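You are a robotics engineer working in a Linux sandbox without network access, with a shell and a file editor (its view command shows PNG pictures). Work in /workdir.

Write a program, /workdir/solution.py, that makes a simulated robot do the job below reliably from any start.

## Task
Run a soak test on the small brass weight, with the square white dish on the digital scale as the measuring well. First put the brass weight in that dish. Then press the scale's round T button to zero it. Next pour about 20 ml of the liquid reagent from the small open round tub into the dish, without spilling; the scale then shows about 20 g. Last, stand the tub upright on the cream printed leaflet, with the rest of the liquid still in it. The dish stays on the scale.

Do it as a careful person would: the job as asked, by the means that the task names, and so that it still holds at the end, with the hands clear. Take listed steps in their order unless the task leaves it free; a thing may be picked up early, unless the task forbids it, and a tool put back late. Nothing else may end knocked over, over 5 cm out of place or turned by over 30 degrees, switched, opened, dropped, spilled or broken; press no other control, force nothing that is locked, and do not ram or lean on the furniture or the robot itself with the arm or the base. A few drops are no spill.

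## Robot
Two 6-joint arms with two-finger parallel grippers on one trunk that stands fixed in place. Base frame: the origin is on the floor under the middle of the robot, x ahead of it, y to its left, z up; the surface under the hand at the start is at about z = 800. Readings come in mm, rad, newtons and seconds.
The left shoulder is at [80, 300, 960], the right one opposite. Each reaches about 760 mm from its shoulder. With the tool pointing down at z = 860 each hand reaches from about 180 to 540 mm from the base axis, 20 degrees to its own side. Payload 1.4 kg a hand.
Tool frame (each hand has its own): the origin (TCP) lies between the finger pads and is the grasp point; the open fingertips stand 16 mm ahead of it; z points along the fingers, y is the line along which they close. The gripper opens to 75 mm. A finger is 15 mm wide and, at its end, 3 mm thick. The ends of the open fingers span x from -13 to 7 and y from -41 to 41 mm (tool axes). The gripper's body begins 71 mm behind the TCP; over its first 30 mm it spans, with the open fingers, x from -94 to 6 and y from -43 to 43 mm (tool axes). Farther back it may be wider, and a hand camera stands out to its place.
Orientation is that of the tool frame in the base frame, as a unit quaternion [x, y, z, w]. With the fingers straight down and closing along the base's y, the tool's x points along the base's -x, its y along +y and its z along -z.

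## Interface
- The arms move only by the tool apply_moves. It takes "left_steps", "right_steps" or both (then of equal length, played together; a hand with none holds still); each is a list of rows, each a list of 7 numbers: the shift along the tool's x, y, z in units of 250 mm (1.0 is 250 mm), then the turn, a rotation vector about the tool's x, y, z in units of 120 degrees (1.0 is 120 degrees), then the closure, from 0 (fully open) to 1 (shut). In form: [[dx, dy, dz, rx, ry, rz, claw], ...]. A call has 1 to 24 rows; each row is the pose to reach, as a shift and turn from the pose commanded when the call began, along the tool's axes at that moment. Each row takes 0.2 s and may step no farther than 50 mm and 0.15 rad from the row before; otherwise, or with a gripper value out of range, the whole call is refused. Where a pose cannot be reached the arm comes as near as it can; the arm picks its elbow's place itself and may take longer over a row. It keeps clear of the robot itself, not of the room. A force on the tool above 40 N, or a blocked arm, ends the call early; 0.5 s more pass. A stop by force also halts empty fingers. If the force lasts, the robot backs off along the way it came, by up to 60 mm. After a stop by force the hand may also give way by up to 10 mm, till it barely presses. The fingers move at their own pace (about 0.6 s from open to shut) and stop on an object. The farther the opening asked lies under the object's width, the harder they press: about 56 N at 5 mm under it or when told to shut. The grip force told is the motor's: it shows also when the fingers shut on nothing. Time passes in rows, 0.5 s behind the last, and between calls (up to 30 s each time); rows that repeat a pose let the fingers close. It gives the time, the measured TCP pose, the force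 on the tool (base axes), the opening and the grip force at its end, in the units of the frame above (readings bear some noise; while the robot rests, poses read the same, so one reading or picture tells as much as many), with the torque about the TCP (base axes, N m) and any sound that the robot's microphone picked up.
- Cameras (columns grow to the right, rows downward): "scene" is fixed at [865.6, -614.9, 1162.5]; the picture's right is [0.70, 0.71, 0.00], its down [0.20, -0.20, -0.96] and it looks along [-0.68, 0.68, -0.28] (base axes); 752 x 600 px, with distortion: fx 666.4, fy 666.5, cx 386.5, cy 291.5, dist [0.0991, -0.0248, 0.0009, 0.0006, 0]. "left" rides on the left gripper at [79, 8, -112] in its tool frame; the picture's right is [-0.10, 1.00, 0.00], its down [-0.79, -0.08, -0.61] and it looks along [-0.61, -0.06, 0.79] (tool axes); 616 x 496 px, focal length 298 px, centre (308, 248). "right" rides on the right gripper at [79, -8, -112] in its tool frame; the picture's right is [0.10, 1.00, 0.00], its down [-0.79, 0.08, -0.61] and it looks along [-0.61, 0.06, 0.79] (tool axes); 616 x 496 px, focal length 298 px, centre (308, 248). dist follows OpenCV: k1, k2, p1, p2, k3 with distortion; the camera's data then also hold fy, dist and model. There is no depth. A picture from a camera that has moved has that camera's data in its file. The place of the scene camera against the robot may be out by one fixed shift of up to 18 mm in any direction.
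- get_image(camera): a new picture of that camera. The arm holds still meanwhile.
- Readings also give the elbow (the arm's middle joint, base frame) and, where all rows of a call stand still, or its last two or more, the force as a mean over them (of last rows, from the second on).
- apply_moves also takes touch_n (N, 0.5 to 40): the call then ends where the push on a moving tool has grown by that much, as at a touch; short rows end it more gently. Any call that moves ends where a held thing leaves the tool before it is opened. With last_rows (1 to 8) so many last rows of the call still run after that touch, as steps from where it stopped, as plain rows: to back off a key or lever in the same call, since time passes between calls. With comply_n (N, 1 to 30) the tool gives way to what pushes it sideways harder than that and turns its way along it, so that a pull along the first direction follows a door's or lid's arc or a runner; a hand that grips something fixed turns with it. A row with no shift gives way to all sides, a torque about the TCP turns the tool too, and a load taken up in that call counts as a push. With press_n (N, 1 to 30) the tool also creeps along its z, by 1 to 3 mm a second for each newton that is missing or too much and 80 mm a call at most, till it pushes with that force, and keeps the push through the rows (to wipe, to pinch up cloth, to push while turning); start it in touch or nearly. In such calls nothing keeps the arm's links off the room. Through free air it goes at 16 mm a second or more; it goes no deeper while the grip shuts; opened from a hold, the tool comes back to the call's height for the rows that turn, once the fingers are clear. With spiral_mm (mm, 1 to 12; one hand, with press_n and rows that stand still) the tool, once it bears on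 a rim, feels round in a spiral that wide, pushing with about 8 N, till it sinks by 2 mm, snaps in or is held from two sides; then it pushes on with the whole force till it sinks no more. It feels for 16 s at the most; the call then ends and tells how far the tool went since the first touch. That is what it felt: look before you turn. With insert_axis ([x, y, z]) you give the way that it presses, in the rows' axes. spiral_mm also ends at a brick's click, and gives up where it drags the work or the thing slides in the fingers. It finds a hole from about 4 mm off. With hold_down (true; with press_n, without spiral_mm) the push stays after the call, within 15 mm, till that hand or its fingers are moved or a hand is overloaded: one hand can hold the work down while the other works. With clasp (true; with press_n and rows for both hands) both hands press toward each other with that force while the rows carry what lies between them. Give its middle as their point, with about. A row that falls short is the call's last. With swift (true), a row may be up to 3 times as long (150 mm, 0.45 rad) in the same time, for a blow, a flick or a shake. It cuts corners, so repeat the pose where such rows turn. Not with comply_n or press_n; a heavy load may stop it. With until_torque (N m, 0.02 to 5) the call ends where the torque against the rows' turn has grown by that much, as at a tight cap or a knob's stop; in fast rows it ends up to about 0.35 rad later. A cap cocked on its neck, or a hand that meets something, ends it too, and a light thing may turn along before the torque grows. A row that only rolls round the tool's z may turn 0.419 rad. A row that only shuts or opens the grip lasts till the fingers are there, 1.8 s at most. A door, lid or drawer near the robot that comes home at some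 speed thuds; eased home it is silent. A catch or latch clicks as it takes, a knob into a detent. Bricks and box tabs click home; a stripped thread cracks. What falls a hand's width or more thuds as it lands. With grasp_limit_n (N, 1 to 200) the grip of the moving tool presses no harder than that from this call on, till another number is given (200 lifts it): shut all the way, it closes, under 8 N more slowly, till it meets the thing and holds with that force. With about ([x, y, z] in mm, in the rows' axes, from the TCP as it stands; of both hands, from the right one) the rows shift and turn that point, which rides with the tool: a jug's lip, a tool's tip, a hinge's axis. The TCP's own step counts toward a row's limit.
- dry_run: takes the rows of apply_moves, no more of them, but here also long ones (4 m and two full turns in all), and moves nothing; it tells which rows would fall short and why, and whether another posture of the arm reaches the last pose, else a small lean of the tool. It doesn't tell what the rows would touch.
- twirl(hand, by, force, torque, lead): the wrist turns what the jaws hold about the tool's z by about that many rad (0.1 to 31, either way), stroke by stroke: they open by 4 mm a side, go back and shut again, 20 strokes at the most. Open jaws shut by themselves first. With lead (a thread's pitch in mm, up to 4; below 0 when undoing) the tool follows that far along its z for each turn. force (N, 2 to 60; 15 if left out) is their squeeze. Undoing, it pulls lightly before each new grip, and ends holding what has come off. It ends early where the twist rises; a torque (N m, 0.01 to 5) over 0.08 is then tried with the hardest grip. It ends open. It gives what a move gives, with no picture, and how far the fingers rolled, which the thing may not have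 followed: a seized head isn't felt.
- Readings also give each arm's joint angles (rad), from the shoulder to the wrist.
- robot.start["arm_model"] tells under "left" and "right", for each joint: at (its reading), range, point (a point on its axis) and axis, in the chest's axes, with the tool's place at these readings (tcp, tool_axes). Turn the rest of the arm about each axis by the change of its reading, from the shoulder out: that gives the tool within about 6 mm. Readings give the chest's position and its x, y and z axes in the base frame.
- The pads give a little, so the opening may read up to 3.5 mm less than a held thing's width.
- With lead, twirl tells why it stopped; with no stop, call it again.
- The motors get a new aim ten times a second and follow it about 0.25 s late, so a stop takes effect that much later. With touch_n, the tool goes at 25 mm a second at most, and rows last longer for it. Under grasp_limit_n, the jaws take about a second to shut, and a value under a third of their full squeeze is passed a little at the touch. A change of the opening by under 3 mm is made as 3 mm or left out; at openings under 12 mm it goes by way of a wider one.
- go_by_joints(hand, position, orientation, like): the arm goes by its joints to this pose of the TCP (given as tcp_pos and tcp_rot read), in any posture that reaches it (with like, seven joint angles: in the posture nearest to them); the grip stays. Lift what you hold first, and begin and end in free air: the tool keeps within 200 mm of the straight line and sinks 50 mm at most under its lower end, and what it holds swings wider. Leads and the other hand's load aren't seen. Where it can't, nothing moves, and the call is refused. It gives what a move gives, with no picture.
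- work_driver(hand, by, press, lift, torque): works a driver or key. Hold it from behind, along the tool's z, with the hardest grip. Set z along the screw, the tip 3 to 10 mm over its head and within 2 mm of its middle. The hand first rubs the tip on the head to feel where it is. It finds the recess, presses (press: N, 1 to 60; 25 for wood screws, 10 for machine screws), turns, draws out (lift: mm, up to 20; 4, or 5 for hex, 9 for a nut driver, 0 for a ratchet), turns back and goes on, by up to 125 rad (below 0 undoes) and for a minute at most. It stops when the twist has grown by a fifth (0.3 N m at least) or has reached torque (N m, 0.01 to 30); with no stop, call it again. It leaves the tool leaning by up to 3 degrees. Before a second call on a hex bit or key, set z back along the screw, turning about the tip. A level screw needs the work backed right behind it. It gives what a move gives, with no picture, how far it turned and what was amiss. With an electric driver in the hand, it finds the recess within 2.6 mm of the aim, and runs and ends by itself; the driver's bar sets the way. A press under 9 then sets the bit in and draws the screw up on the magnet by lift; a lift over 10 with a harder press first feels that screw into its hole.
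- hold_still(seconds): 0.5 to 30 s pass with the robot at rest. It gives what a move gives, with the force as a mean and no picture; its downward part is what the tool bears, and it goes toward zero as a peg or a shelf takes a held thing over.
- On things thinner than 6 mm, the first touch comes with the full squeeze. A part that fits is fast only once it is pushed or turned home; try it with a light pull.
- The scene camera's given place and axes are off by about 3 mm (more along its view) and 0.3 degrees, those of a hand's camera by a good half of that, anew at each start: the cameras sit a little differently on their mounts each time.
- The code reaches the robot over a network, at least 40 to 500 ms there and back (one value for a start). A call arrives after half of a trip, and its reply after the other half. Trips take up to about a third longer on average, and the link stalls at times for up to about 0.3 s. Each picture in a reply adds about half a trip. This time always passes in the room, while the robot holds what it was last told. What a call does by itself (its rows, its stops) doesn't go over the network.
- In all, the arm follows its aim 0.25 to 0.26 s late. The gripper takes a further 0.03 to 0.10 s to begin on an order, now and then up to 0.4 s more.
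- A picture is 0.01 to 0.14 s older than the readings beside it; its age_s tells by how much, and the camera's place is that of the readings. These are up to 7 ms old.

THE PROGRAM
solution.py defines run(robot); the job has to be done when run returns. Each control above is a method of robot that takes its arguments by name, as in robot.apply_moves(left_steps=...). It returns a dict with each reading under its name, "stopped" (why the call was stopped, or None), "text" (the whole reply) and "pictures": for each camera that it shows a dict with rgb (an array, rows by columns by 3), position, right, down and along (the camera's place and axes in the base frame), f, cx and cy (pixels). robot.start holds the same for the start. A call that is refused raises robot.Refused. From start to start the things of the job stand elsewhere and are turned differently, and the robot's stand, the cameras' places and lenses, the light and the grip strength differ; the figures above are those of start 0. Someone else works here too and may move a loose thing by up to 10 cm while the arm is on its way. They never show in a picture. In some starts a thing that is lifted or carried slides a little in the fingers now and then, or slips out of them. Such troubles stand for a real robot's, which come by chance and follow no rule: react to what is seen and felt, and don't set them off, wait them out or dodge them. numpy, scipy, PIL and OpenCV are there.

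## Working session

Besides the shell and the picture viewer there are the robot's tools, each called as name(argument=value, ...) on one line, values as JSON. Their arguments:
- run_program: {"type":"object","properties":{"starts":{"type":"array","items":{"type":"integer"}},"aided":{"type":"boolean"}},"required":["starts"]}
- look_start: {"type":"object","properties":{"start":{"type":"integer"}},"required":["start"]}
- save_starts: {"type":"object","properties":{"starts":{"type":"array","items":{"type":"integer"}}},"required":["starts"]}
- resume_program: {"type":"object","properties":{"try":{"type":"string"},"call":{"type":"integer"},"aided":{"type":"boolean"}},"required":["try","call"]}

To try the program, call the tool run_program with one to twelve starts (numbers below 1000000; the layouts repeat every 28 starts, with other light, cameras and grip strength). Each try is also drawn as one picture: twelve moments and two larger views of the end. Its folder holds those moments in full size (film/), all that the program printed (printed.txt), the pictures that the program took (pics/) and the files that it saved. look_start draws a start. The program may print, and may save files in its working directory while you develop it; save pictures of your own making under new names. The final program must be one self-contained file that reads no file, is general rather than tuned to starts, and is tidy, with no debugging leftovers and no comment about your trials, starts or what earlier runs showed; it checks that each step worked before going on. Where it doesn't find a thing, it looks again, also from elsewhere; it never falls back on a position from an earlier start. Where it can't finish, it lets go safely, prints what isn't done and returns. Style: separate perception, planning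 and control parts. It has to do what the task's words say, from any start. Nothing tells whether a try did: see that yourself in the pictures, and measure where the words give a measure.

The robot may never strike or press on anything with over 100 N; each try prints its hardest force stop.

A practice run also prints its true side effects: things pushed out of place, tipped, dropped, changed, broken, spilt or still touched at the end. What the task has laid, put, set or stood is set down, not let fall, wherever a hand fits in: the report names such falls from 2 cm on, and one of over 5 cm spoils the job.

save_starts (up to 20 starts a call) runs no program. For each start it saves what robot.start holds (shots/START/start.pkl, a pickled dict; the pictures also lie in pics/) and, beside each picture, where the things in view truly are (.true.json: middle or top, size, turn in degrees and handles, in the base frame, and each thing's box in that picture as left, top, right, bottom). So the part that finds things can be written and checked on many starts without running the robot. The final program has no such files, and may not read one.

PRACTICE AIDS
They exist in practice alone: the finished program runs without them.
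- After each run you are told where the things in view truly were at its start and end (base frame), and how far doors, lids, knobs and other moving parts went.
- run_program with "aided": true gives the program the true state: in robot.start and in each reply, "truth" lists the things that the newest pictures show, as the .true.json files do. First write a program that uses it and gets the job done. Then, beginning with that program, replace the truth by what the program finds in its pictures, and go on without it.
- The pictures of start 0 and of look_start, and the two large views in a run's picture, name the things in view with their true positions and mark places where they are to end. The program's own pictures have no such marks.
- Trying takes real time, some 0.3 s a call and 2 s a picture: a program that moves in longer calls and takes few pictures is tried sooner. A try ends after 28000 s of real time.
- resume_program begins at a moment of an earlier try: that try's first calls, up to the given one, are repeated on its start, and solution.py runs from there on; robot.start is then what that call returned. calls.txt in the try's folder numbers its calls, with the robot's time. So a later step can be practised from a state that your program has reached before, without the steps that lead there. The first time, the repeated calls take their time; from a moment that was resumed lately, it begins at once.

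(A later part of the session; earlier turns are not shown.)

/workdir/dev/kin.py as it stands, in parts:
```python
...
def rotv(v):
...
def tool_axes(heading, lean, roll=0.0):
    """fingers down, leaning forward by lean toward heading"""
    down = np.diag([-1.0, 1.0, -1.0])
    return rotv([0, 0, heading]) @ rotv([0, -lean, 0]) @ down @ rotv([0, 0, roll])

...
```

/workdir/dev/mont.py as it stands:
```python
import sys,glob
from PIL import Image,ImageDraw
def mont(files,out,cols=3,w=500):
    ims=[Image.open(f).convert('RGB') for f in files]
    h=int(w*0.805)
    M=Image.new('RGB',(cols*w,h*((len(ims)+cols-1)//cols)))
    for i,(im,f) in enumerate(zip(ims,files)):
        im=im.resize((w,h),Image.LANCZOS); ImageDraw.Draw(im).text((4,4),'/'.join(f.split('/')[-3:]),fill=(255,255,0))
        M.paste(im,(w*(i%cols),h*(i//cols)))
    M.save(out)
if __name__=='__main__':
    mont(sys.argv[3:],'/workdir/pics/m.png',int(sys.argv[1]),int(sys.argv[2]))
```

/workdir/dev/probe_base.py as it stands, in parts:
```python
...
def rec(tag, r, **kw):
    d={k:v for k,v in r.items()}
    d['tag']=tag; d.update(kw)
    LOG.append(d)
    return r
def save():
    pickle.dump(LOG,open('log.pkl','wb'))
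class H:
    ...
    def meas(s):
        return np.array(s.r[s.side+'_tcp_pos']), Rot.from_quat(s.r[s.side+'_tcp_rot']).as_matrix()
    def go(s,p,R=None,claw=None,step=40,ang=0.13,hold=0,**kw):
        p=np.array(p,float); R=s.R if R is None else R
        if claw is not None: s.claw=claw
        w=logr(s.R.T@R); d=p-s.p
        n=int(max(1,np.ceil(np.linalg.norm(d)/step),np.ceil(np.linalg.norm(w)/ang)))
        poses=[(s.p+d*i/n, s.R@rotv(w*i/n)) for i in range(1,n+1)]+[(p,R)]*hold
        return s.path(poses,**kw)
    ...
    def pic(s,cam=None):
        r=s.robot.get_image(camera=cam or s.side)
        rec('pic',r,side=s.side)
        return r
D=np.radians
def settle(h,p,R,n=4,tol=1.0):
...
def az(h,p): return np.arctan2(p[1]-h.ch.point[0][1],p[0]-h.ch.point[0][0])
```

run_program(starts=[0], aided=true)

```text
start 0: the program ran to its end; ended at 53 s after 55 calls; force stops 0; side effects: none; picture: runs/004_start0/film.png
truly, at the start (base frame, mm): brass ballast weight middle [263.0, -362.0, 807.0], turned 31.0 degrees; parts dish middle [470.0, -150.0, 829.0], turned 0.0 degrees; kitchen scale tare button middle [505.0, -236.0, 819.0], slid to -0.0 (shut 0.0, open 2.0); ballast tub middle [402.0, 62.0, 829.0], turned 85.0 degrees; instruction leaflet middle [590.0, 90.0, 800.0], its own corners [[478.0, 154.0, 800.0], [493.0, 4.0, 800.0], [702.0, 26.0, 800.0], [687.0, 176.0, 800.0]], 100% lying open; kitchen scale middle [450.0, -150.0, 809.0], turned 0.0 degrees; toothed track middle [560.0, -465.0, 802.0], slid to -0.0 (shut -130.0, open 140.0); tail lead middle [684.0, -446.0, 804.0]; sponge middle [690.0, 560.0, 876.0]; release card middle [780.0, 200.0, 800.0], turned 8.0 degrees; sticky tab middle [783.0, 178.0, 801.0], turned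 8.0 degrees; rocker arm middle [760.0, -560.0, 840.0], turned to -0.0 degrees (shut 0.0, open 35.0)
truly, at the end (base frame, mm): brass ballast weight middle [454.0, -163.0, 829.0], turned 68.0 degrees; parts dish middle [470.0, -150.0, 829.0], turned 0.0 degrees; kitchen scale tare button middle [505.0, -236.0, 819.0], slid to -0.0 (shut 0.0, open 2.0); ballast tub middle [402.0, 62.0, 829.0], turned 85.0 degrees; instruction leaflet middle [590.0, 90.0, 800.0], its own corners [[478.0, 154.0, 800.0], [493.0, 4.0, 800.0], [702.0, 26.0, 800.0], [687.0, 176.0, 800.0]], 100% lying open; kitchen scale middle [450.0, -150.0, 809.0], turned 0.0 degrees; toothed track middle [560.0, -465.0, 802.0], slid to -0.0 (shut -130.0, open 140.0); tail lead middle [684.0, -446.0, 804.0]; tail left key middle [758.0, -362.0, 831.0], slid to -0.0 (shut 0.0, open 2.0); tail right key middle [780.0, -362.0, 831.0], slid to -0.0 (shut 0.0, open 2.0); remote power switch middle [797.0, -383.0, 832.0], slid to 0.0 (shut 0.0, open 8.0); remote control middle [801.0, -380.0, 815.0], turned 0.0 degrees; yellow tail fin middle [830.0, -190.0, 803.0], turned 0.0 degrees; battery lid middle [801.0, -414.0, 830.0], turned to -0.0 degrees (shut 0.0, open 105.0); climb key middle [834.0, -351.0, 830.0], slid to -0.0 (shut 0.0, open 2.0); dive key middle [834.0, -374.0, 830.0], slid to -0.0 (shut 0.0, open 2.0)
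truly, parts that move: kitchen scale tare button slides from 0 (shut) to 2 (open) mm: -0 at the start, -0 to -0 on the way, -0 at the end; toothed track slides from -130 (shut) to 140 (open) mm: -0 at the start, -0 to -0 on the way, -0 at the end; rocker arm turns from 0 (shut) to 35 (open) degrees: -0 at the start, -0 to -0 on the way, -0 at the end; tail left key slides from 0 (shut) to 2 (open) mm: -0 at the start, -0 to -0 on the way, -0 at the end; tail right key slides from 0 (shut) to 2 (open) mm: -0 at the start, -0 to -0 on the way, -0 at the end; channel switch slides from 0 (shut) to 8 (open) mm: 8 at the start, 8 to 8 on the way, 8 at the end; remote power switch slides from 0 (shut) to 8 (open) mm: 0 at the start, 0 to 0 on the way, 0 at the end; battery lid turns from 0 (shut) to 105 (open) degrees: -0 at the start, -0 to -0 on the way, -0 at the end
.3  0.6] F [-5.8, 0.5, -0.8] w 10.3 0.1 None []
   settle [-0.6 -0.6 -2.2] [-0.38  0.31 -0.56]
right t 38.4 cmd [ 500.3 -237.2  872.2] err [2.7 0.8 2.8] [ 0.7 -0.5  0.7] F [-5.8, -0.7, -0.3] w 0.0 0.0 None []
   settle [-2.1 -0.2 -0.5] [-0.3   0.18 -0.19]
right t 39.4 cmd [ 498.2 -237.4  871.7] err [4.6 1.1 3.2] [ 0.6 -0.7  0.9] F [0.8, 0.1, 0.6] w 0.0 0.0 None []
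   settle [-1.9 -0.3 -0.4] [ 0.04  0.21 -0.15]
right t 40.4 cmd [ 496.3 -237.7  871.2] err [3.9 1.2 2.1] [ 0.6 -0.4  0.8] F [3.7, 0.7, 1.0] w 0.0 0.0 None []
   settle [ 0.7 -0.1  1.2] [ 0.04 -0.25  0.07]
right t 41.4 cmd [ 497.  -237.7  872.4] err [2.6 0.9 0.7] [ 0.5 -0.1  0.8] F [2.6, 0.2, 0.8] w 0.0 0.3 None []
right t 42.8 cmd [ 500.9 -236.6  846.5] err [2.9 1.1 5.7] [ 0.2 -0.7  0.3] F [-0.1, -0.3, 2.3] w 0.0 0.0 None []
   settle [-2.9 -1.1 -5.7] [-0.21  0.66 -0.3 ]
right t 43.8 cmd [ 498.  -237.7  840.7] err [2.5 1.3 4.5] [ 0.3 -0.4  0.6] F [0.0, 1.3, 2.0] w 0.0 0.1 None []
   settle [ 0.4 -0.2  1.3] [-0.14 -0.26 -0.3 ]
right t 44.8 cmd [ 498.4 -237.9  842. ] err [2.  1.7 3.2] [ 0.2 -0.3  0.5] F [1.1, -0.1, 1.1] w 0.0 0.1 None []
   settle [ 0.5 -0.4  1.3] [ 0.15 -0.13  0.09]
right t 45.8 cmd [ 498.9 -238.3  843.2] err [1.7 1.8 2. ] [ 0.4 -0.1  0.5] F [0.1, -0.1, -0.2] w 0.0 0.0 None []
   settle [ 0.3 -0.1  1.3] [-0.19 -0.15  0.04]
right t 46.8 cmd [ 499.2 -238.3  844.5] err [1.7 1.7 0.2] [ 0.6 -0.1  0.3] F [2.0, -1.0, 0.6] w 0.0 0.1 None []
right t 50.3 cmd [ 499.2 -238.3  819.5] err [ 1.4  1.7 17.5] [ 0.6 -0.4  0.3] F [6.3, 1.6, 0.6] w 0.0 0.1 stopped in row 12 (right hand): the force on the tool changed by as much as was asked; the commanded pose now lies on the row's line, as far along as the tool got []
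clock: 50.3
left_tcp_pos: [397.7, 299.8, 885.6]
left_tcp_rot: [0.004, 1.0, 0.004, 0.002]
left_force: [0.8, 0.6, -0.7]
left_ft_torque: [0.01, 0.01, 0.05]
left_width: 75.1
left_finger_force: 0.2
left_joint angles: [0.005, 0.466, 0.0, 1.627, 1.047, 1.58, -0.003]
left_elbow: [197.9, 298.8, 1195.9]
right_tcp_pos: [500.6, -236.6, 837.0]
right_tcp_rot: [-0.069, 0.989, 0.011, 0.133]
right_force: [6.3, 1.6, 0.6]
right_ft_torque: [0.02, 0.1, -0.03]
right_width: 0.0
right_finger_force: 0.1
right_joint angles: [0.141, 0.682, 0.0, 1.47, 0.721, 1.569, 0.002]
right_elbow: [245.1, -274.1, 1165.1]
right joints
touch at [ 500.6 -236.6  837. ] tip [ 504.78200205 -235.95865181  821.56952589]
right t 52.4 cmd [ 500.6 -236.6  887. ] err [-2.6  0.4 -9.9] [-0.2  1.4  0.1] F [6.6, 0.0, -1.5] w 0.0 0.1 None []
```

```bash
cd /workdir; grep -E "^(right t|left t|touch|   settle)" runs/004_start0/printed.txt | cut -c1-200 | head -64; python3 dev/mont.py 5 380 $(ls runs/004_start0/pics/*.png | tail -n +4)
```

```text
right t 1.2 cmd [ 396.5 -302.3  934.3] err [ 0.   0.2 -3.6] [ 0.   0.9 -0. ] F [-1.4, -0.4, -3.0] w 75.1 0.0 None []
right t 2.7 cmd [ 258.7 -360.7  896.1] err [ 0.6 -1.5  3.3] [-0.5  0.4 -0.2] F [4.4, 0.9, 2.4] w 75.1 0.0 None []
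   settle [-0.6  1.5 -3.3] [ 0.45 -0.43  0.23]
right t 3.7 cmd [ 258.1 -359.2  892.9] err [ 0.  -1.5  2. ] [-0.4  0.6 -0.2] F [2.5, -0.1, 1.9] w 75.1 0.1 None []
   settle [0.6 0.  1.2] [-0.04 -0.13 -0.07]
right t 4.7 cmd [ 258.6 -359.1  894.1] err [-0.6 -1.6  0.8] [-0.4  0.7 -0.1] F [1.5, -0.7, -0.4] w 75.1 0.1 None []
   settle [0.7 0.  1.2] [-0.04 -0.13 -0.07]
right t 5.7 cmd [ 259.3 -359.1  895.4] err [-0.4 -0.5  0.5] [-0.2  0.2  0.1] F [0.5, 0.1, -2.0] w 75.1 0.2 None []
   settle [-0.2 -1.1  0.2] [-0.17  0.48 -0.21]
right t 6.7 cmd [ 259.1 -360.2  895.6] err [-0.9  0.2 -0.4] [0.1 0.  0.1] F [-2.7, 1.4, -0.8] w 75.1 0.0 None []
right t 8.2 cmd [ 258.7 -360.7  846.1] err [1.5 0.6 3.8] [ 0.1 -0.5  0.2] F [-1.1, -1.1, 1.9] w 38.1 0.0 None []
   settle [-1.5 -0.6 -3.8] [-0.06  0.47 -0.19]
right t 9.2 cmd [ 257.2 -361.3  842.4] err [1.5 0.9 3.8] [ 0.2 -0.4  0.2] F [0.1, -0.6, 0.8] w 38.1 0.1 None []
   settle [-0.  -0.3 -0.1] [-0.17 -0.11  0.03]
right t 10.7 cmd [ 258.7 -360.7  826.1] err [ 1.2 -0.4  3.1] [ 0.3 -0.2 -0.1] F [2.4, 0.4, 1.1] w 38.1 0.1 None []
   settle [-1.2  0.4 -3.1] [-0.26  0.15  0.14]
right t 11.8 cmd [ 257.5 -360.3  823.1] err [ 1.2 -0.1  3. ] [ 0.3 -0.3 -0.2] F [0.8, -0.9, 0.8] w 38.1 0.0 None []
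   settle [-0.  -0.3  0. ] [-0.02  0.12  0.05]
right t 14.5 cmd [ 257.5 -360.3  798.1] err [ 1.6 -0.  18. ] [ 0.1 -0.4 -0.1] F [0.8, -0.5, -0.3] w 38.1 0.0 stopped in row 8 (right hand): the force on the tool changed by as much as was asked; the c
touch at [ 259.1 -360.3  816.1] tip [ 263.11762474 -361.54012861  800.66235859]
right t 16.3 cmd [ 258.7 -360.7  819.1] err [-4.1  1.5 -3.1] [0.  0.9 0.2] F [-1.3, 1.1, -1.2] w 38.1 0.0 None []
   settle [ 4.1 -1.5  3.1] [-0.04 -0.95 -0.17]
right t 17.3 cmd [ 262.8 -362.2  822.2] err [-5.1  1.6 -3.4] [0.1 1.1 0.1] F [1.2, 0.4, -4.4] w 38.1 0.1 None []
   settle [ 1.  -0.1  0.3] [-0.06 -0.12  0.04]
right t 18.3 cmd [ 263.7 -362.2  822.5] err [-4.9  1.1 -3.1] [0.1 1.1 0.1] F [-1.8, 1.9, -1.7] w 38.1 0.0 None []
   settle [-0.1  0.4 -0.3] [-0.04 -0.01  0.04]
right t 21.5 cmd [ 263.7 -362.2  822.5] err [-4.   0.8 -2.4] [0.1 1.  0.1] F [0.4, -0.4, 0.1] w 9.7 19.8 None []
right t 22.9 cmd [ 263.7 -362.2  852.5] err [-2.9  0.6 -2.4] [-0.   0.7  0.1] F [-1.8, 0.5, -2.5] w 9.7 20.0 None []
right t 24.5 cmd [ 263.7 -362.2  912.5] err [-2.5  1.9 -3.1] [0.1 1.  0.1] F [0.8, -1.4, -2.6] w 9.7 19.8 None []
right t 26.7 cmd [ 455.8 -163.6  897.1] err [-0.1 -0.5 -0.1] [-0.4  0.  -0.5] F [-7.8, -4.2, -1.5] w 9.7 20.0 None []
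   settle [0.1 0.5 0.1] [ 0.38 -0.01  0.5 ]
right t 28.4 cmd [ 455.8 -163.6  847.1] err [1.2 0.7 3.8] [-0.3 -0.3 -0.4] F [1.3, -0.1, 2.0] w 9.7 20.6 None []
   settle [-1.2 -0.7 -3.8] [0.33 0.33 0.39]
right t 29.4 cmd [ 454.5 -164.2  843.4] err [1.5 0.8 3.9] [-0.3 -0.3 -0.6] F [-1.1, -0.1, 1.3] w 9.7 19.6 None []
   settle [-0.2 -0.2 -0.2] [-0.04 -0.08  0.21]
right t 31.7 cmd [ 454.5 -164.2  818.4] err [-1.7 -0.4 24. ] [-0.5  0.3 -0.4] F [5.4, 2.3, 0.6] w 9.7 19.9 stopped in row 6 (right hand): the force on the tool changed by as much as was asked; the com
touch at [ 452.8 -164.6  842.4] tip [ 456.52341564 -163.23136117  826.89958053]
right t 33.9 cmd [ 452.8 -164.6  842.4] err [ 0.2  0.  -0.4] [ 0.1 -0.1  0.1] F [-1.0, -0.5, 0.9] w 26.7 0.0 None []
right t 35.5 cmd [ 452.8 -164.6  892.4] err [-1.1 -0.9 -7.5] [-0.2  0.8  0.2] F [-0.7, -0.7, -2.8] w 26.7 0.0 None []
right t 37.4 cmd [ 500.9 -236.6  874.5] err [0.6 0.6 2.2] [ 0.4 -0.3  0.6] F [-5.8, 0.5, -0.8] w 10.3 0.1 None []
   settle [-0.6 -0.6 -2.2] [-0.38  0.31 -0.56]
right t 38.4 cmd [ 500.3 -237.2  872.2] err [2.7 0.8 2.8] [ 0.7 -0.5  0.7] F [-5.8, -0.7, -0.3] w 0.0 0.0 None []
   settle [-2.1 -0.2 -0.5] [-0.3   0.18 -0.19]
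right t 39.4 cmd [ 498.2 -237.4  871.7] err [4.6 1.1 3.2] [ 0.6 -0.7  0.9] F [0.8, 0.1, 0.6] w 0.0 0.0 None []
   settle [-1.9 -0.3 -0.4] [ 0.04  0.21 -0.15]
right t 40.4 cmd [ 496.3 -237.7  871.2] err [3.9 1.2 2.1] [ 0.6 -0.4  0.8] F [3.7, 0.7, 1.0] w 0.0 0.0 None []
   settle [ 0.7 -0.1  1.2] [ 0.04 -0.25  0.07]
right t 41.4 cmd [ 497.  -237.7  872.4] err [2.6 0.9 0.7] [ 0.5 -0.1  0.8] F [2.6, 0.2, 0.8] w 0.0 0.3 None []
right t 42.8 cmd [ 500.9 -236.6  846.5] err [2.9 1.1 5.7] [ 0.2 -0.7  0.3] F [-0.1, -0.3, 2.3] w 0.0 0.0 None []
   settle [-2.9 -1.1 -5.7] [-0.21  0.66 -0.3 ]
right t 43.8 cmd [ 498.  -237.7  840.7] err [2.5 1.3 4.5] [ 0.3 -0.4  0.6] F [0.0, 1.3, 2.0] w 0.0 0.1 None []
   settle [ 0.4 -0.2  1.3] [-0.14 -0.26 -0.3 ]
right t 44.8 cmd [ 498.4 -237.9  842. ] err [2.  1.7 3.2] [ 0.2 -0.3  0.5] F [1.1, -0.1, 1.1] w 0.0 0.1 None []
   settle [ 0.5 -0.4  1.3] [ 0.15 -0.13  0.09]
right t 45.8 cmd [ 498.9 -238.3  843.2] err [1.7 1.8 2. ] [ 0.4 -0.1  0.5] F [0.1, -0.1, -0.2] w 0.0 0.0 None []
   settle [ 0.3 -0.1  1.3] [-0.19 -0.15  0.04]
right t 46.8 cmd [ 499.2 -238.3  844.5] err [1.7 1.7 0.2] [ 0.6 -0.1  0.3] F [2.0, -1.0, 0.6] w 0.0 0.1 None []
right t 50.3 cmd [ 499.2 -238.3  819.5] err [ 1.4  1.7 17.5] [ 0.6 -0.4  0.3] F [6.3, 1.6, 0.6] w 0.0 0.1 stopped in row 12 (right hand): the force on the tool changed by as much as was asked; the com
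touch at [ 500.6 -236.6  837. ] tip [ 504.78200205 -235.95865181  821.56952589]
right t 52.4 cmd [ 500.6 -236.6  887. ] err [-2.6  0.4 -9.9] [-0.2  1.4  0.1] F [6.6, 0.0, -1.5] w 0.0 0.1 None []
```

View /workdir/pics/m.png

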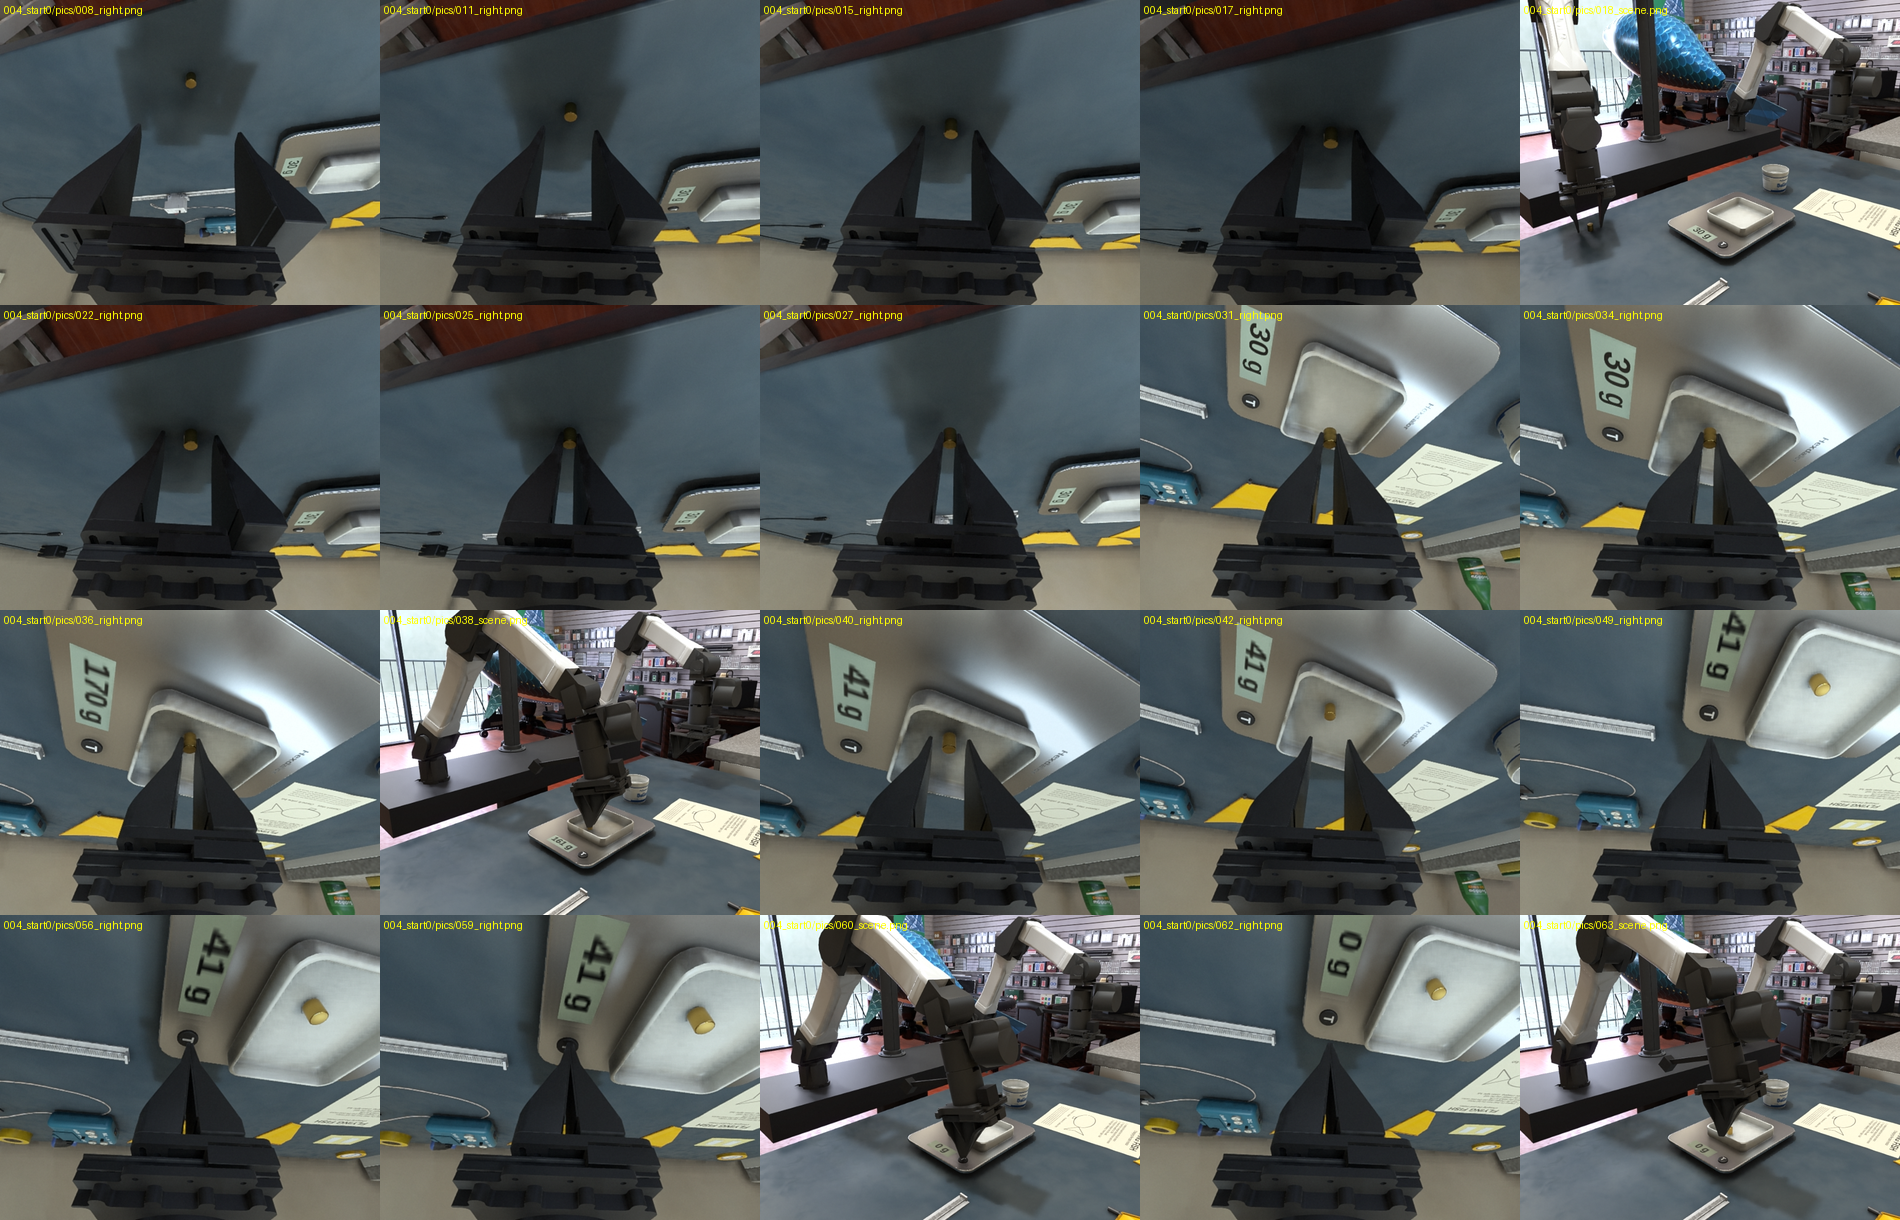

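```bash
cd /workdir/dev; cat > p3.py <<'E'
def run(robot):
    if 'arm_model' not in robot.start:
        print('keys',list(robot.start))
        st=robot.start
        robot.start=dict(robot.hold_still(seconds=0.5)); robot.start['arm_model']=MODEL; robot.start['truth']=st['truth']
    rec('start',robot.start)
    try: job(robot)
    finally: save()
def job(robot):
    t=np.array([402,62,829.]); d=np.array([470,-150,829.]); lf=np.array([590,90,800.])
    R=H(robot,'right'); L=H(robot,'left'); R.claw=0
    R.go([400,-300,950],tool_axes(D(50),D(15)))
    R.pic()
    L.go(L.p+[0,0,70])
    a=D(55); A=tool_axes(az(L,t),a); g=np.array([t[0],t[1],842.])
    settle(L,g-A[:,2]*90+[0,0,30],A,1); L.pic()
    settle(L,g-A[:,2]*60,A,2); L.pic()
    settle(L,g-A[:,2]*30,A,2); L.pic()
    settle(L,g,A,3); L.pic(); L.pic('scene')
    L.go(L.p,claw=1,grasp_limit_n=15); L.pic(); L.pic('scene')
    m0,M0=L.meas()
    L.go(L.p+[0,0,30],step=8); L.pic()
    L.go(L.p+[0,0,40],step=10); L.pic()
    h=az(L,d); dr=np.array([np.cos(h-D(80)),np.sin(h-D(80)),0]); ax=np.cross([0,0,1],dr)
    lip=np.array([d[0]+8,d[1]+12,0])
    def pose(th,z):
        Q=rotv(ax*D(th)); return lip+[0,0,z]+Q@(-33.5*dr+[0,0,m0[2]-857]),Q@tool_axes(h,a)
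    L.go(*pose(0,925),step=15); L.pic(); R.pic(); L.pic('scene')
    for th in [10,20,25,30,33,36,39,42,45,48,51,54]:
        z=858+max(57*np.cos(D(th)),25)
        L.go(*pose(th,z),ang=0.04); print('TH',th)
        R.pic(); robot.hold_still(seconds=1); R.pic()
        if th in (30,42,54): L.pic(); L.pic('scene')
    L.go(*pose(30,915),ang=0.1); L.go(*pose(0,925),ang=0.1); R.pic()
    A=tool_axes(az(L,lf),a)
    L.go(lf+[0,0,110],A,step=15); L.pic()
    settle(L,lf+[0,0,m0[2]-800+12],A,2); L.pic()
    L.go(L.p+[0,0,-30],touch_n=4,step=2); L.pic(); L.pic('scene')
    L.go(L.p,claw=0); L.pic()
    L.go(L.p-L.R[:,2]*80,step=15); L.pic(); L.pic('scene')
E
python3 - <<'E' > model.py
import pickle
print('MODEL=',pickle.load(open('../shots/0/start.pkl','rb'))['arm_model'])
E
cat kin.py probe_base.py model.py p3.py > ../solution.py
```

```text
(no output)
```

resume_program(try="runs/004_start0", call=55, aided=true)

```text
start 0: the program ran to its end; ended at 155 s after 101 calls; force stops 0; side effects: none; picture: runs/005_start0/film.png
truly, at the start (base frame, mm): brass ballast weight middle [263.0, -362.0, 807.0], turned 31.0 degrees; parts dish middle [470.0, -150.0, 829.0], turned 0.0 degrees; kitchen scale tare button middle [505.0, -236.0, 819.0], slid to -0.0 (shut 0.0, open 2.0); ballast tub middle [402.0, 62.0, 829.0], turned 85.0 degrees; instruction leaflet middle [590.0, 90.0, 800.0], its own corners [[478.0, 154.0, 800.0], [493.0, 4.0, 800.0], [702.0, 26.0, 800.0], [687.0, 176.0, 800.0]], 100% lying open; kitchen scale middle [450.0, -150.0, 809.0], turned 0.0 degrees; toothed track middle [560.0, -465.0, 802.0], slid to -0.0 (shut -130.0, open 140.0); tail lead middle [684.0, -446.0, 804.0]; sponge middle [690.0, 560.0, 876.0]; release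 card middle [780.0, 200.0, 800.0], turned 8.0 degrees; sticky tab middle [783.0, 178.0, 801.0], turned 8.0 degrees; rocker arm middle [760.0, -560.0, 840.0], turned to -0.0 degrees (shut 0.0, open 35.0)
truly, at the end (base frame, mm): brass ballast weight middle [454.0, -163.0, 829.0], turned 68.0 degrees; parts dish middle [470.0, -150.0, 829.0], turned 0.0 degrees; kitchen scale tare button middle [505.0, -236.0, 819.0], slid to -0.0 (shut 0.0, open 2.0); ballast tub middle [583.0, 86.0, 829.0], turned 102.0 degrees; instruction leaflet middle [590.0, 90.0, 800.0], its own corners [[477.0, 154.0, 800.0], [493.0, 4.0, 800.0], [702.0, 27.0, 800.0], [686.0, 176.0, 800.0]], 100% lying open; kitchen scale middle [450.0, -150.0, 809.0], turned 0.0 degrees; pod motor middle [564.0, -464.0, 823.0], turned 0.0 degrees; toothed track middle [560.0, -465.0, 802.0], slid to -0.0 (shut -130.0, open 140.0); sticky tab middle [783.0, 178.0, 801.0], turned 8.0 degrees; release card middle [780.0, 200.0, 800.0], turned 8.0 degrees; yellow side fin middle [776.0, 45.0, 801.0], turned 80.0 degrees; sticky tab middle [777.0, 222.0, 801.0], turned 8.0 degrees; tail lead middle [684.0, -446.0, 804.0]; tail left key middle [758.0, -362.0, 831.0], slid to -0.0 (shut 0.0, open 2.0); yellow side fin middle [894.0, 33.0, 801.0], turned 105.0 degrees; tail right key middle [780.0, -362.0, 831.0], slid to -0.0 (shut 0.0, open 2.0)
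truly, parts that move: kitchen scale tare button slides from 0 (shut) to 2 (open) mm: -0 at the start, -0 to -0 on the way, -0 at the end; toothed track slides from -130 (shut) to 140 (open) mm: -0 at the start, -0 to -0 on the way, -0 at the end; rocker arm turns from 0 (shut) to 35 (open) degrees: -0 at the start, -0 to -0 on the way, -0 at the end; tail left key slides from 0 (shut) to 2 (open) mm: -0 at the start, -0 to -0 on the way, -0 at the end; tail right key slides from 0 (shut) to 2 (open) mm: -0 at the start, -0 to -0 on the way, -0 at the end; remote power switch slides from 0 (shut) to 8 (open) mm: 0 at the start, 0 to 0 on the way, 0 at the end; channel switch slides from 0 (shut) to 8 (open) mm: 8 at the start, 8 to 8 on the way, 8 at the end; battery lid turns from 0 (shut) to 105 (open) degrees: -0 at the start, -0 to -0 on the way, -0 at the end
.1 cmd [ 499.1 -110.6  912. ] err [-4.4  4.9 -6.7] [ 0.6  2.1 -0.3] F [-3.8, 4.8, -0.5] w 64.3 14.4 None []
TH 42
left t 119.8 cmd [ 498.7 -111.1  911.7] err [-2.3  2.7 -3.1] [ 0.1  1.2 -0.3] F [-4.6, 7.8, 0.5] w 64.3 14.9 None []
TH 45
left t 123.7 cmd [ 498.3 -111.7  911.3] err [-2.8  2.6 -4.3] [ 0.3  1.6 -0.6] F [-0.2, 2.4, -0.6] w 64.3 14.4 None []
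TH 48
left t 127.6 cmd [ 497.8 -112.4  910.8] err [-2.9  2.  -5.4] [ 0.3  1.5 -0.6] F [2.1, -2.0, -0.7] w 64.3 15.0 None []
TH 51
left t 131.4 cmd [ 497.2 -113.1  910.1] err [-3.5  3.4 -7.2] [ 0.4  2.  -0.4] F [-2.6, 4.9, -0.7] w 64.3 14.9 None []
TH 54
left t 136.7 cmd [ 500.2 -109.3  919.2] err [ -5.3   1.4 -18.1] [ 1.8  1.5 -0.6] F [5.9, -8.5, -1.8] w 64.0 13.1 None []
left t 138.8 cmd [ 498.5 -111.5  910.5] err [ -5.6   2.7 -19.3] [ 2.3  2.1 -0.2] F [5.2, -4.9, -1.1] w 64.0 13.0 None []
left t 143.0 cmd [590.  90. 910.] err [ -7.4  -0.1 -17.8] [ 1.   2.6 -0.5] F [-2.2, 0.2, -1.5] w 64.0 12.8 None []
left t 144.6 cmd [590.   90.  854.5] err [-3.7 -0.3 -3.8] [ 0.4  1.3 -0.5] F [-0.7, -0.4, 1.4] w 64.0 13.1 None []
   settle [3.7 0.3 3.8] [-0.45 -1.26  0.5 ]
left t 145.6 cmd [593.7  90.3 858.3] err [-5.6 -0.9 -6.7] [ 0.3  1.5 -0.5] F [2.7, -0.7, -1.5] w 64.0 13.1 None []
   settle [1.9 0.6 2.9] [ 0.12 -0.22  0.04]
left t 146.6 cmd [595.6  90.9 861.2] err [-7.4 -1.2 -9.8] [ 0.3  1.8 -0.5] F [-2.9, 1.4, -0.6] w 64.0 13.6 None []
left t 149.2 cmd [595.6  90.9 831.2] err [-8.9 -0.9 14. ] [ 0.5  2.4 -0.6] F [0.5, -0.3, -0.3] w 64.0 13.4 stopped in row 7 (left hand): the force on the tool changed by as much as was asked; the commanded pose now lies on the row's line, as far along as the tool got []
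clock: 149.2
left_tcp_pos: [586.7, 90.0, 845.2]
left_tcp_rot: [0.167, 0.875, -0.087, 0.446]
left_force: [0.5, -0.3, -0.3]
left_ft_torque: [0.01, 0.01, 0.01]
left_width: 64.0
left_finger_force: 13.4
left_joint angles: [0.379, 0.695, 0.0, 1.709, -0.208, 1.571, 0.002]
left_elbow: [235.9, 230.1, 1162.9]
right_tcp_pos: [402.8, -302.6, 955.9]
right_tcp_rot: [-0.419, 0.899, 0.049, 0.122]
right_force: [0.3, 0.4, -1.1]
right_ft_torque: [0.03, -0.01, -0.04]
right_width: 74.8
right_finger_force: 0.1
right_joint angles: [-0.003, 0.209, 0.0, 1.672, 1.077, 1.381, -0.859]
right_elbow: [135.3, -300.0, 1218.0]
left t 151.3 cmd [586.7  90.  845.2] err [ 0.4 -0.2  0.5] [ 0.  -0.3  0.2] F [-0.1, -0.3, -0.1] w 75.1 0.0 None []
left t 153.7 cmd [526.6 114.1 892.2] err [ 5.4 -2.2  0.8] [-0.5 -1.4 -0.1] F [5.3, -2.2, -1.6] w 75.1 0.1 None []
```

```bash
cd /workdir; grep -E "^(keys|right t|left t|touch|   settle|TH)" runs/005_start0/printed.txt | cut -c1-160 | head -44; python3 dev/mont.py 5 380 $(ls runs/005_start0/pics/*_left.png runs/005_start0/pics/*_scene.png| tail -n 25); cp pics/m.png pics/m1.png;  python3 dev/mont.py 6 310 $(ls runs/005_start0/pics/*_right.png | tail -n 26)
```

```text
right t 55.2 cmd [ 400. -300.  950.] err [ 4.5 -1.6  5.5] [-0.6 -0.9 -0.1] F [6.2, 1.0, 2.2] w 74.8 0.0 None []
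left t 56.8 cmd [397.7 299.9 955.6] err [-1.1  0.6 -6.7] [-0.1  0.9  0.1] F [-3.1, 0.1, -2.4] w 75.1 0.1 None []
left t 59.5 cmd [341.5 104.1 923.6] err [ 0.   0.2 -1.8] [0.  0.6 0.1] F [3.6, -2.6, 2.0] w 75.1 0.1 None []
   settle [-0.  -0.2  1.8] [-0.03 -0.63 -0.12]
left t 60.4 cmd [341.5 103.9 925.4] err [ 0.   0.4 -2.4] [0.  0.9 0.3] F [2.3, -0.8, 0.5] w 75.1 0.1 None []
left t 62.1 cmd [361.7  90.1 876.4] err [ 0.9 -0.4  5.2] [-0.5 -0.4  0.2] F [0.8, 0.0, 3.6] w 75.1 0.1 None []
   settle [-0.9  0.4 -5.2] [ 0.46  0.4  -0.19]
left t 63.2 cmd [360.7  90.5 871.2] err [ 0.4 -0.2  3.7] [-0.2 -0.1  0.1] F [-2.1, 2.3, 2.4] w 75.1 0.0 None []
   settle [ 0.6 -0.2  1.5] [-0.3  -0.27  0.07]
left t 64.1 cmd [361.3  90.2 872.7] err [0.3 0.2 2.9] [-0.  0. -0.] F [2.4, -2.2, 0.3] w 75.1 0.0 None []
left t 65.5 cmd [381.8  76.  859.2] err [-4.5  2.8 -1.4] [ 0.5  0.7 -0.2] F [-4.5, 2.3, 1.5] w 75.1 0.0 None []
   settle [ 4.5 -2.8  1.4] [-0.49 -0.7   0.2 ]
left t 66.5 cmd [386.4  73.3 860.6] err [-4.5  2.1 -0.9] [ 0.2  0.5 -0.1] F [-4.6, 2.0, 2.7] w 75.1 0.1 None []
   settle [-0.1  0.6 -0.5] [ 0.33  0.17 -0.09]
left t 68.0 cmd [402.  62. 842.] err [-3.2  1.7  0.3] [0.1 0.4 0.1] F [-3.7, 2.3, 1.7] w 75.1 0.0 None []
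   settle [ 3.2 -1.7 -0.3] [-0.13 -0.43 -0.06]
left t 69.1 cmd [405.2  60.3 841.7] err [-2.1  0.   0.8] [ 0.1  0.4 -0. ] F [-1.5, 1.2, 0.7] w 75.1 0.1 None []
   settle [-1.1  1.7 -0.5] [0.07 0.04 0.09]
left t 70.0 cmd [404.1  62.  841.2] err [-0.6 -1.3  1.5] [0.  0.3 0. ] F [0.6, 0.9, 1.6] w 75.1 0.1 None []
   settle [-1.5  1.3 -0.7] [ 0.02  0.06 -0.06]
left t 71.0 cmd [402.6  63.3 840.5] err [ 0.5 -1.8  2. ] [-0.1  0.2  0.1] F [1.2, -1.1, 0.8] w 75.1 0.0 None []
left t 73.6 cmd [402.6  63.3 840.5] err [ 0.8 -1.6  2. ] [-0.1  0.2  0.2] F [0.1, -0.9, 1.8] w 64.8 9.5 None []
left t 76.0 cmd [402.6  63.3 870.5] err [ -6.8   4.4 -13.9] [1.3 2.1 0.2] F [0.0, -0.3, -4.3] w 64.8 9.2 None []
left t 78.1 cmd [402.6  63.3 910.5] err [ -6.8   4.2 -13.8] [1.3 2.1 0.2] F [0.2, -0.6, -4.3] w 64.8 9.1 None []
left t 82.1 cmd [ 498.5 -111.5  910.5] err [-3.4  6.6 -5.9] [0.7 1.  0.5] F [-8.1, 8.4, -1.6] w 64.8 9.2 None []
left t 85.7 cmd [ 499.7 -109.9  905.7] err [-4.3  4.8 -6.1] [ 0.8  1.5 -0.1] F [-2.9, 4.3, -0.8] w 64.3 14.3 None []
TH 10
left t 90.2 cmd [ 500.3 -109.2  909.4] err [-4.1  5.3 -7.1] [0.7 1.5 0. ] F [-0.7, 0.4, -0.5] w 64.3 14.7 None []
TH 20
left t 94.3 cmd [ 500.3 -109.1  910.7] err [-5.   4.  -7.2] [ 0.6  1.6 -0.1] F [-1.1, 3.3, -1.8] w 64.3 14.8 None []
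TH 25
left t 98.4 cmd [ 500.2 -109.3  911.6] err [-5.   5.8 -8.2] [ 0.5  2.1 -0.5] F [-2.9, 5.3, -1.0] w 64.3 15.1 None []
TH 30
left t 103.2 cmd [ 500.  -109.5  911.9] err [-5.   4.8 -8.2] [ 0.6  2.1 -0.1] F [-3.4, 4.9, -0.2] w 64.3 14.7 None []
TH 33
left t 107.3 cmd [ 499.8 -109.8  912.1] err [-4.4  5.1 -7.3] [ 0.7  1.7 -0. ] F [-2.8, 5.3, 1.7] w 64.3 14.9 None []
TH 36
left t 111.2 cmd [ 499.5 -110.2  912.1] err [-5.5  5.3 -7.2] [ 1.   2.  -0.4] F [-7.0, 8.8, -0.9] w 64.3 14.3 None []
TH 39
left t 115.1 cmd [ 499.1 -110.6  912. ] err [-4.4  4.9 -6.7] [ 0.6  2.1 -0.3] F [-3.8, 4.8, -0.5] w 64.3 14.4 None []
TH 42
left t 119.8 cmd [ 498.7 -111.1  911.7] err [-2.3  2.7 -3.1] [ 0.1  1.2 -0.3] F [-4.6, 7.8, 0.5] w 64.3 14.9 None []
TH 45
left t 123.7 cmd [ 498.3 -111.7  911.3] err [-2.8  2.6 -4.3] [ 0.3  1.6 -0.6] F [-0.2, 2.4, -0.6] w 64.3 14.4 None []
```

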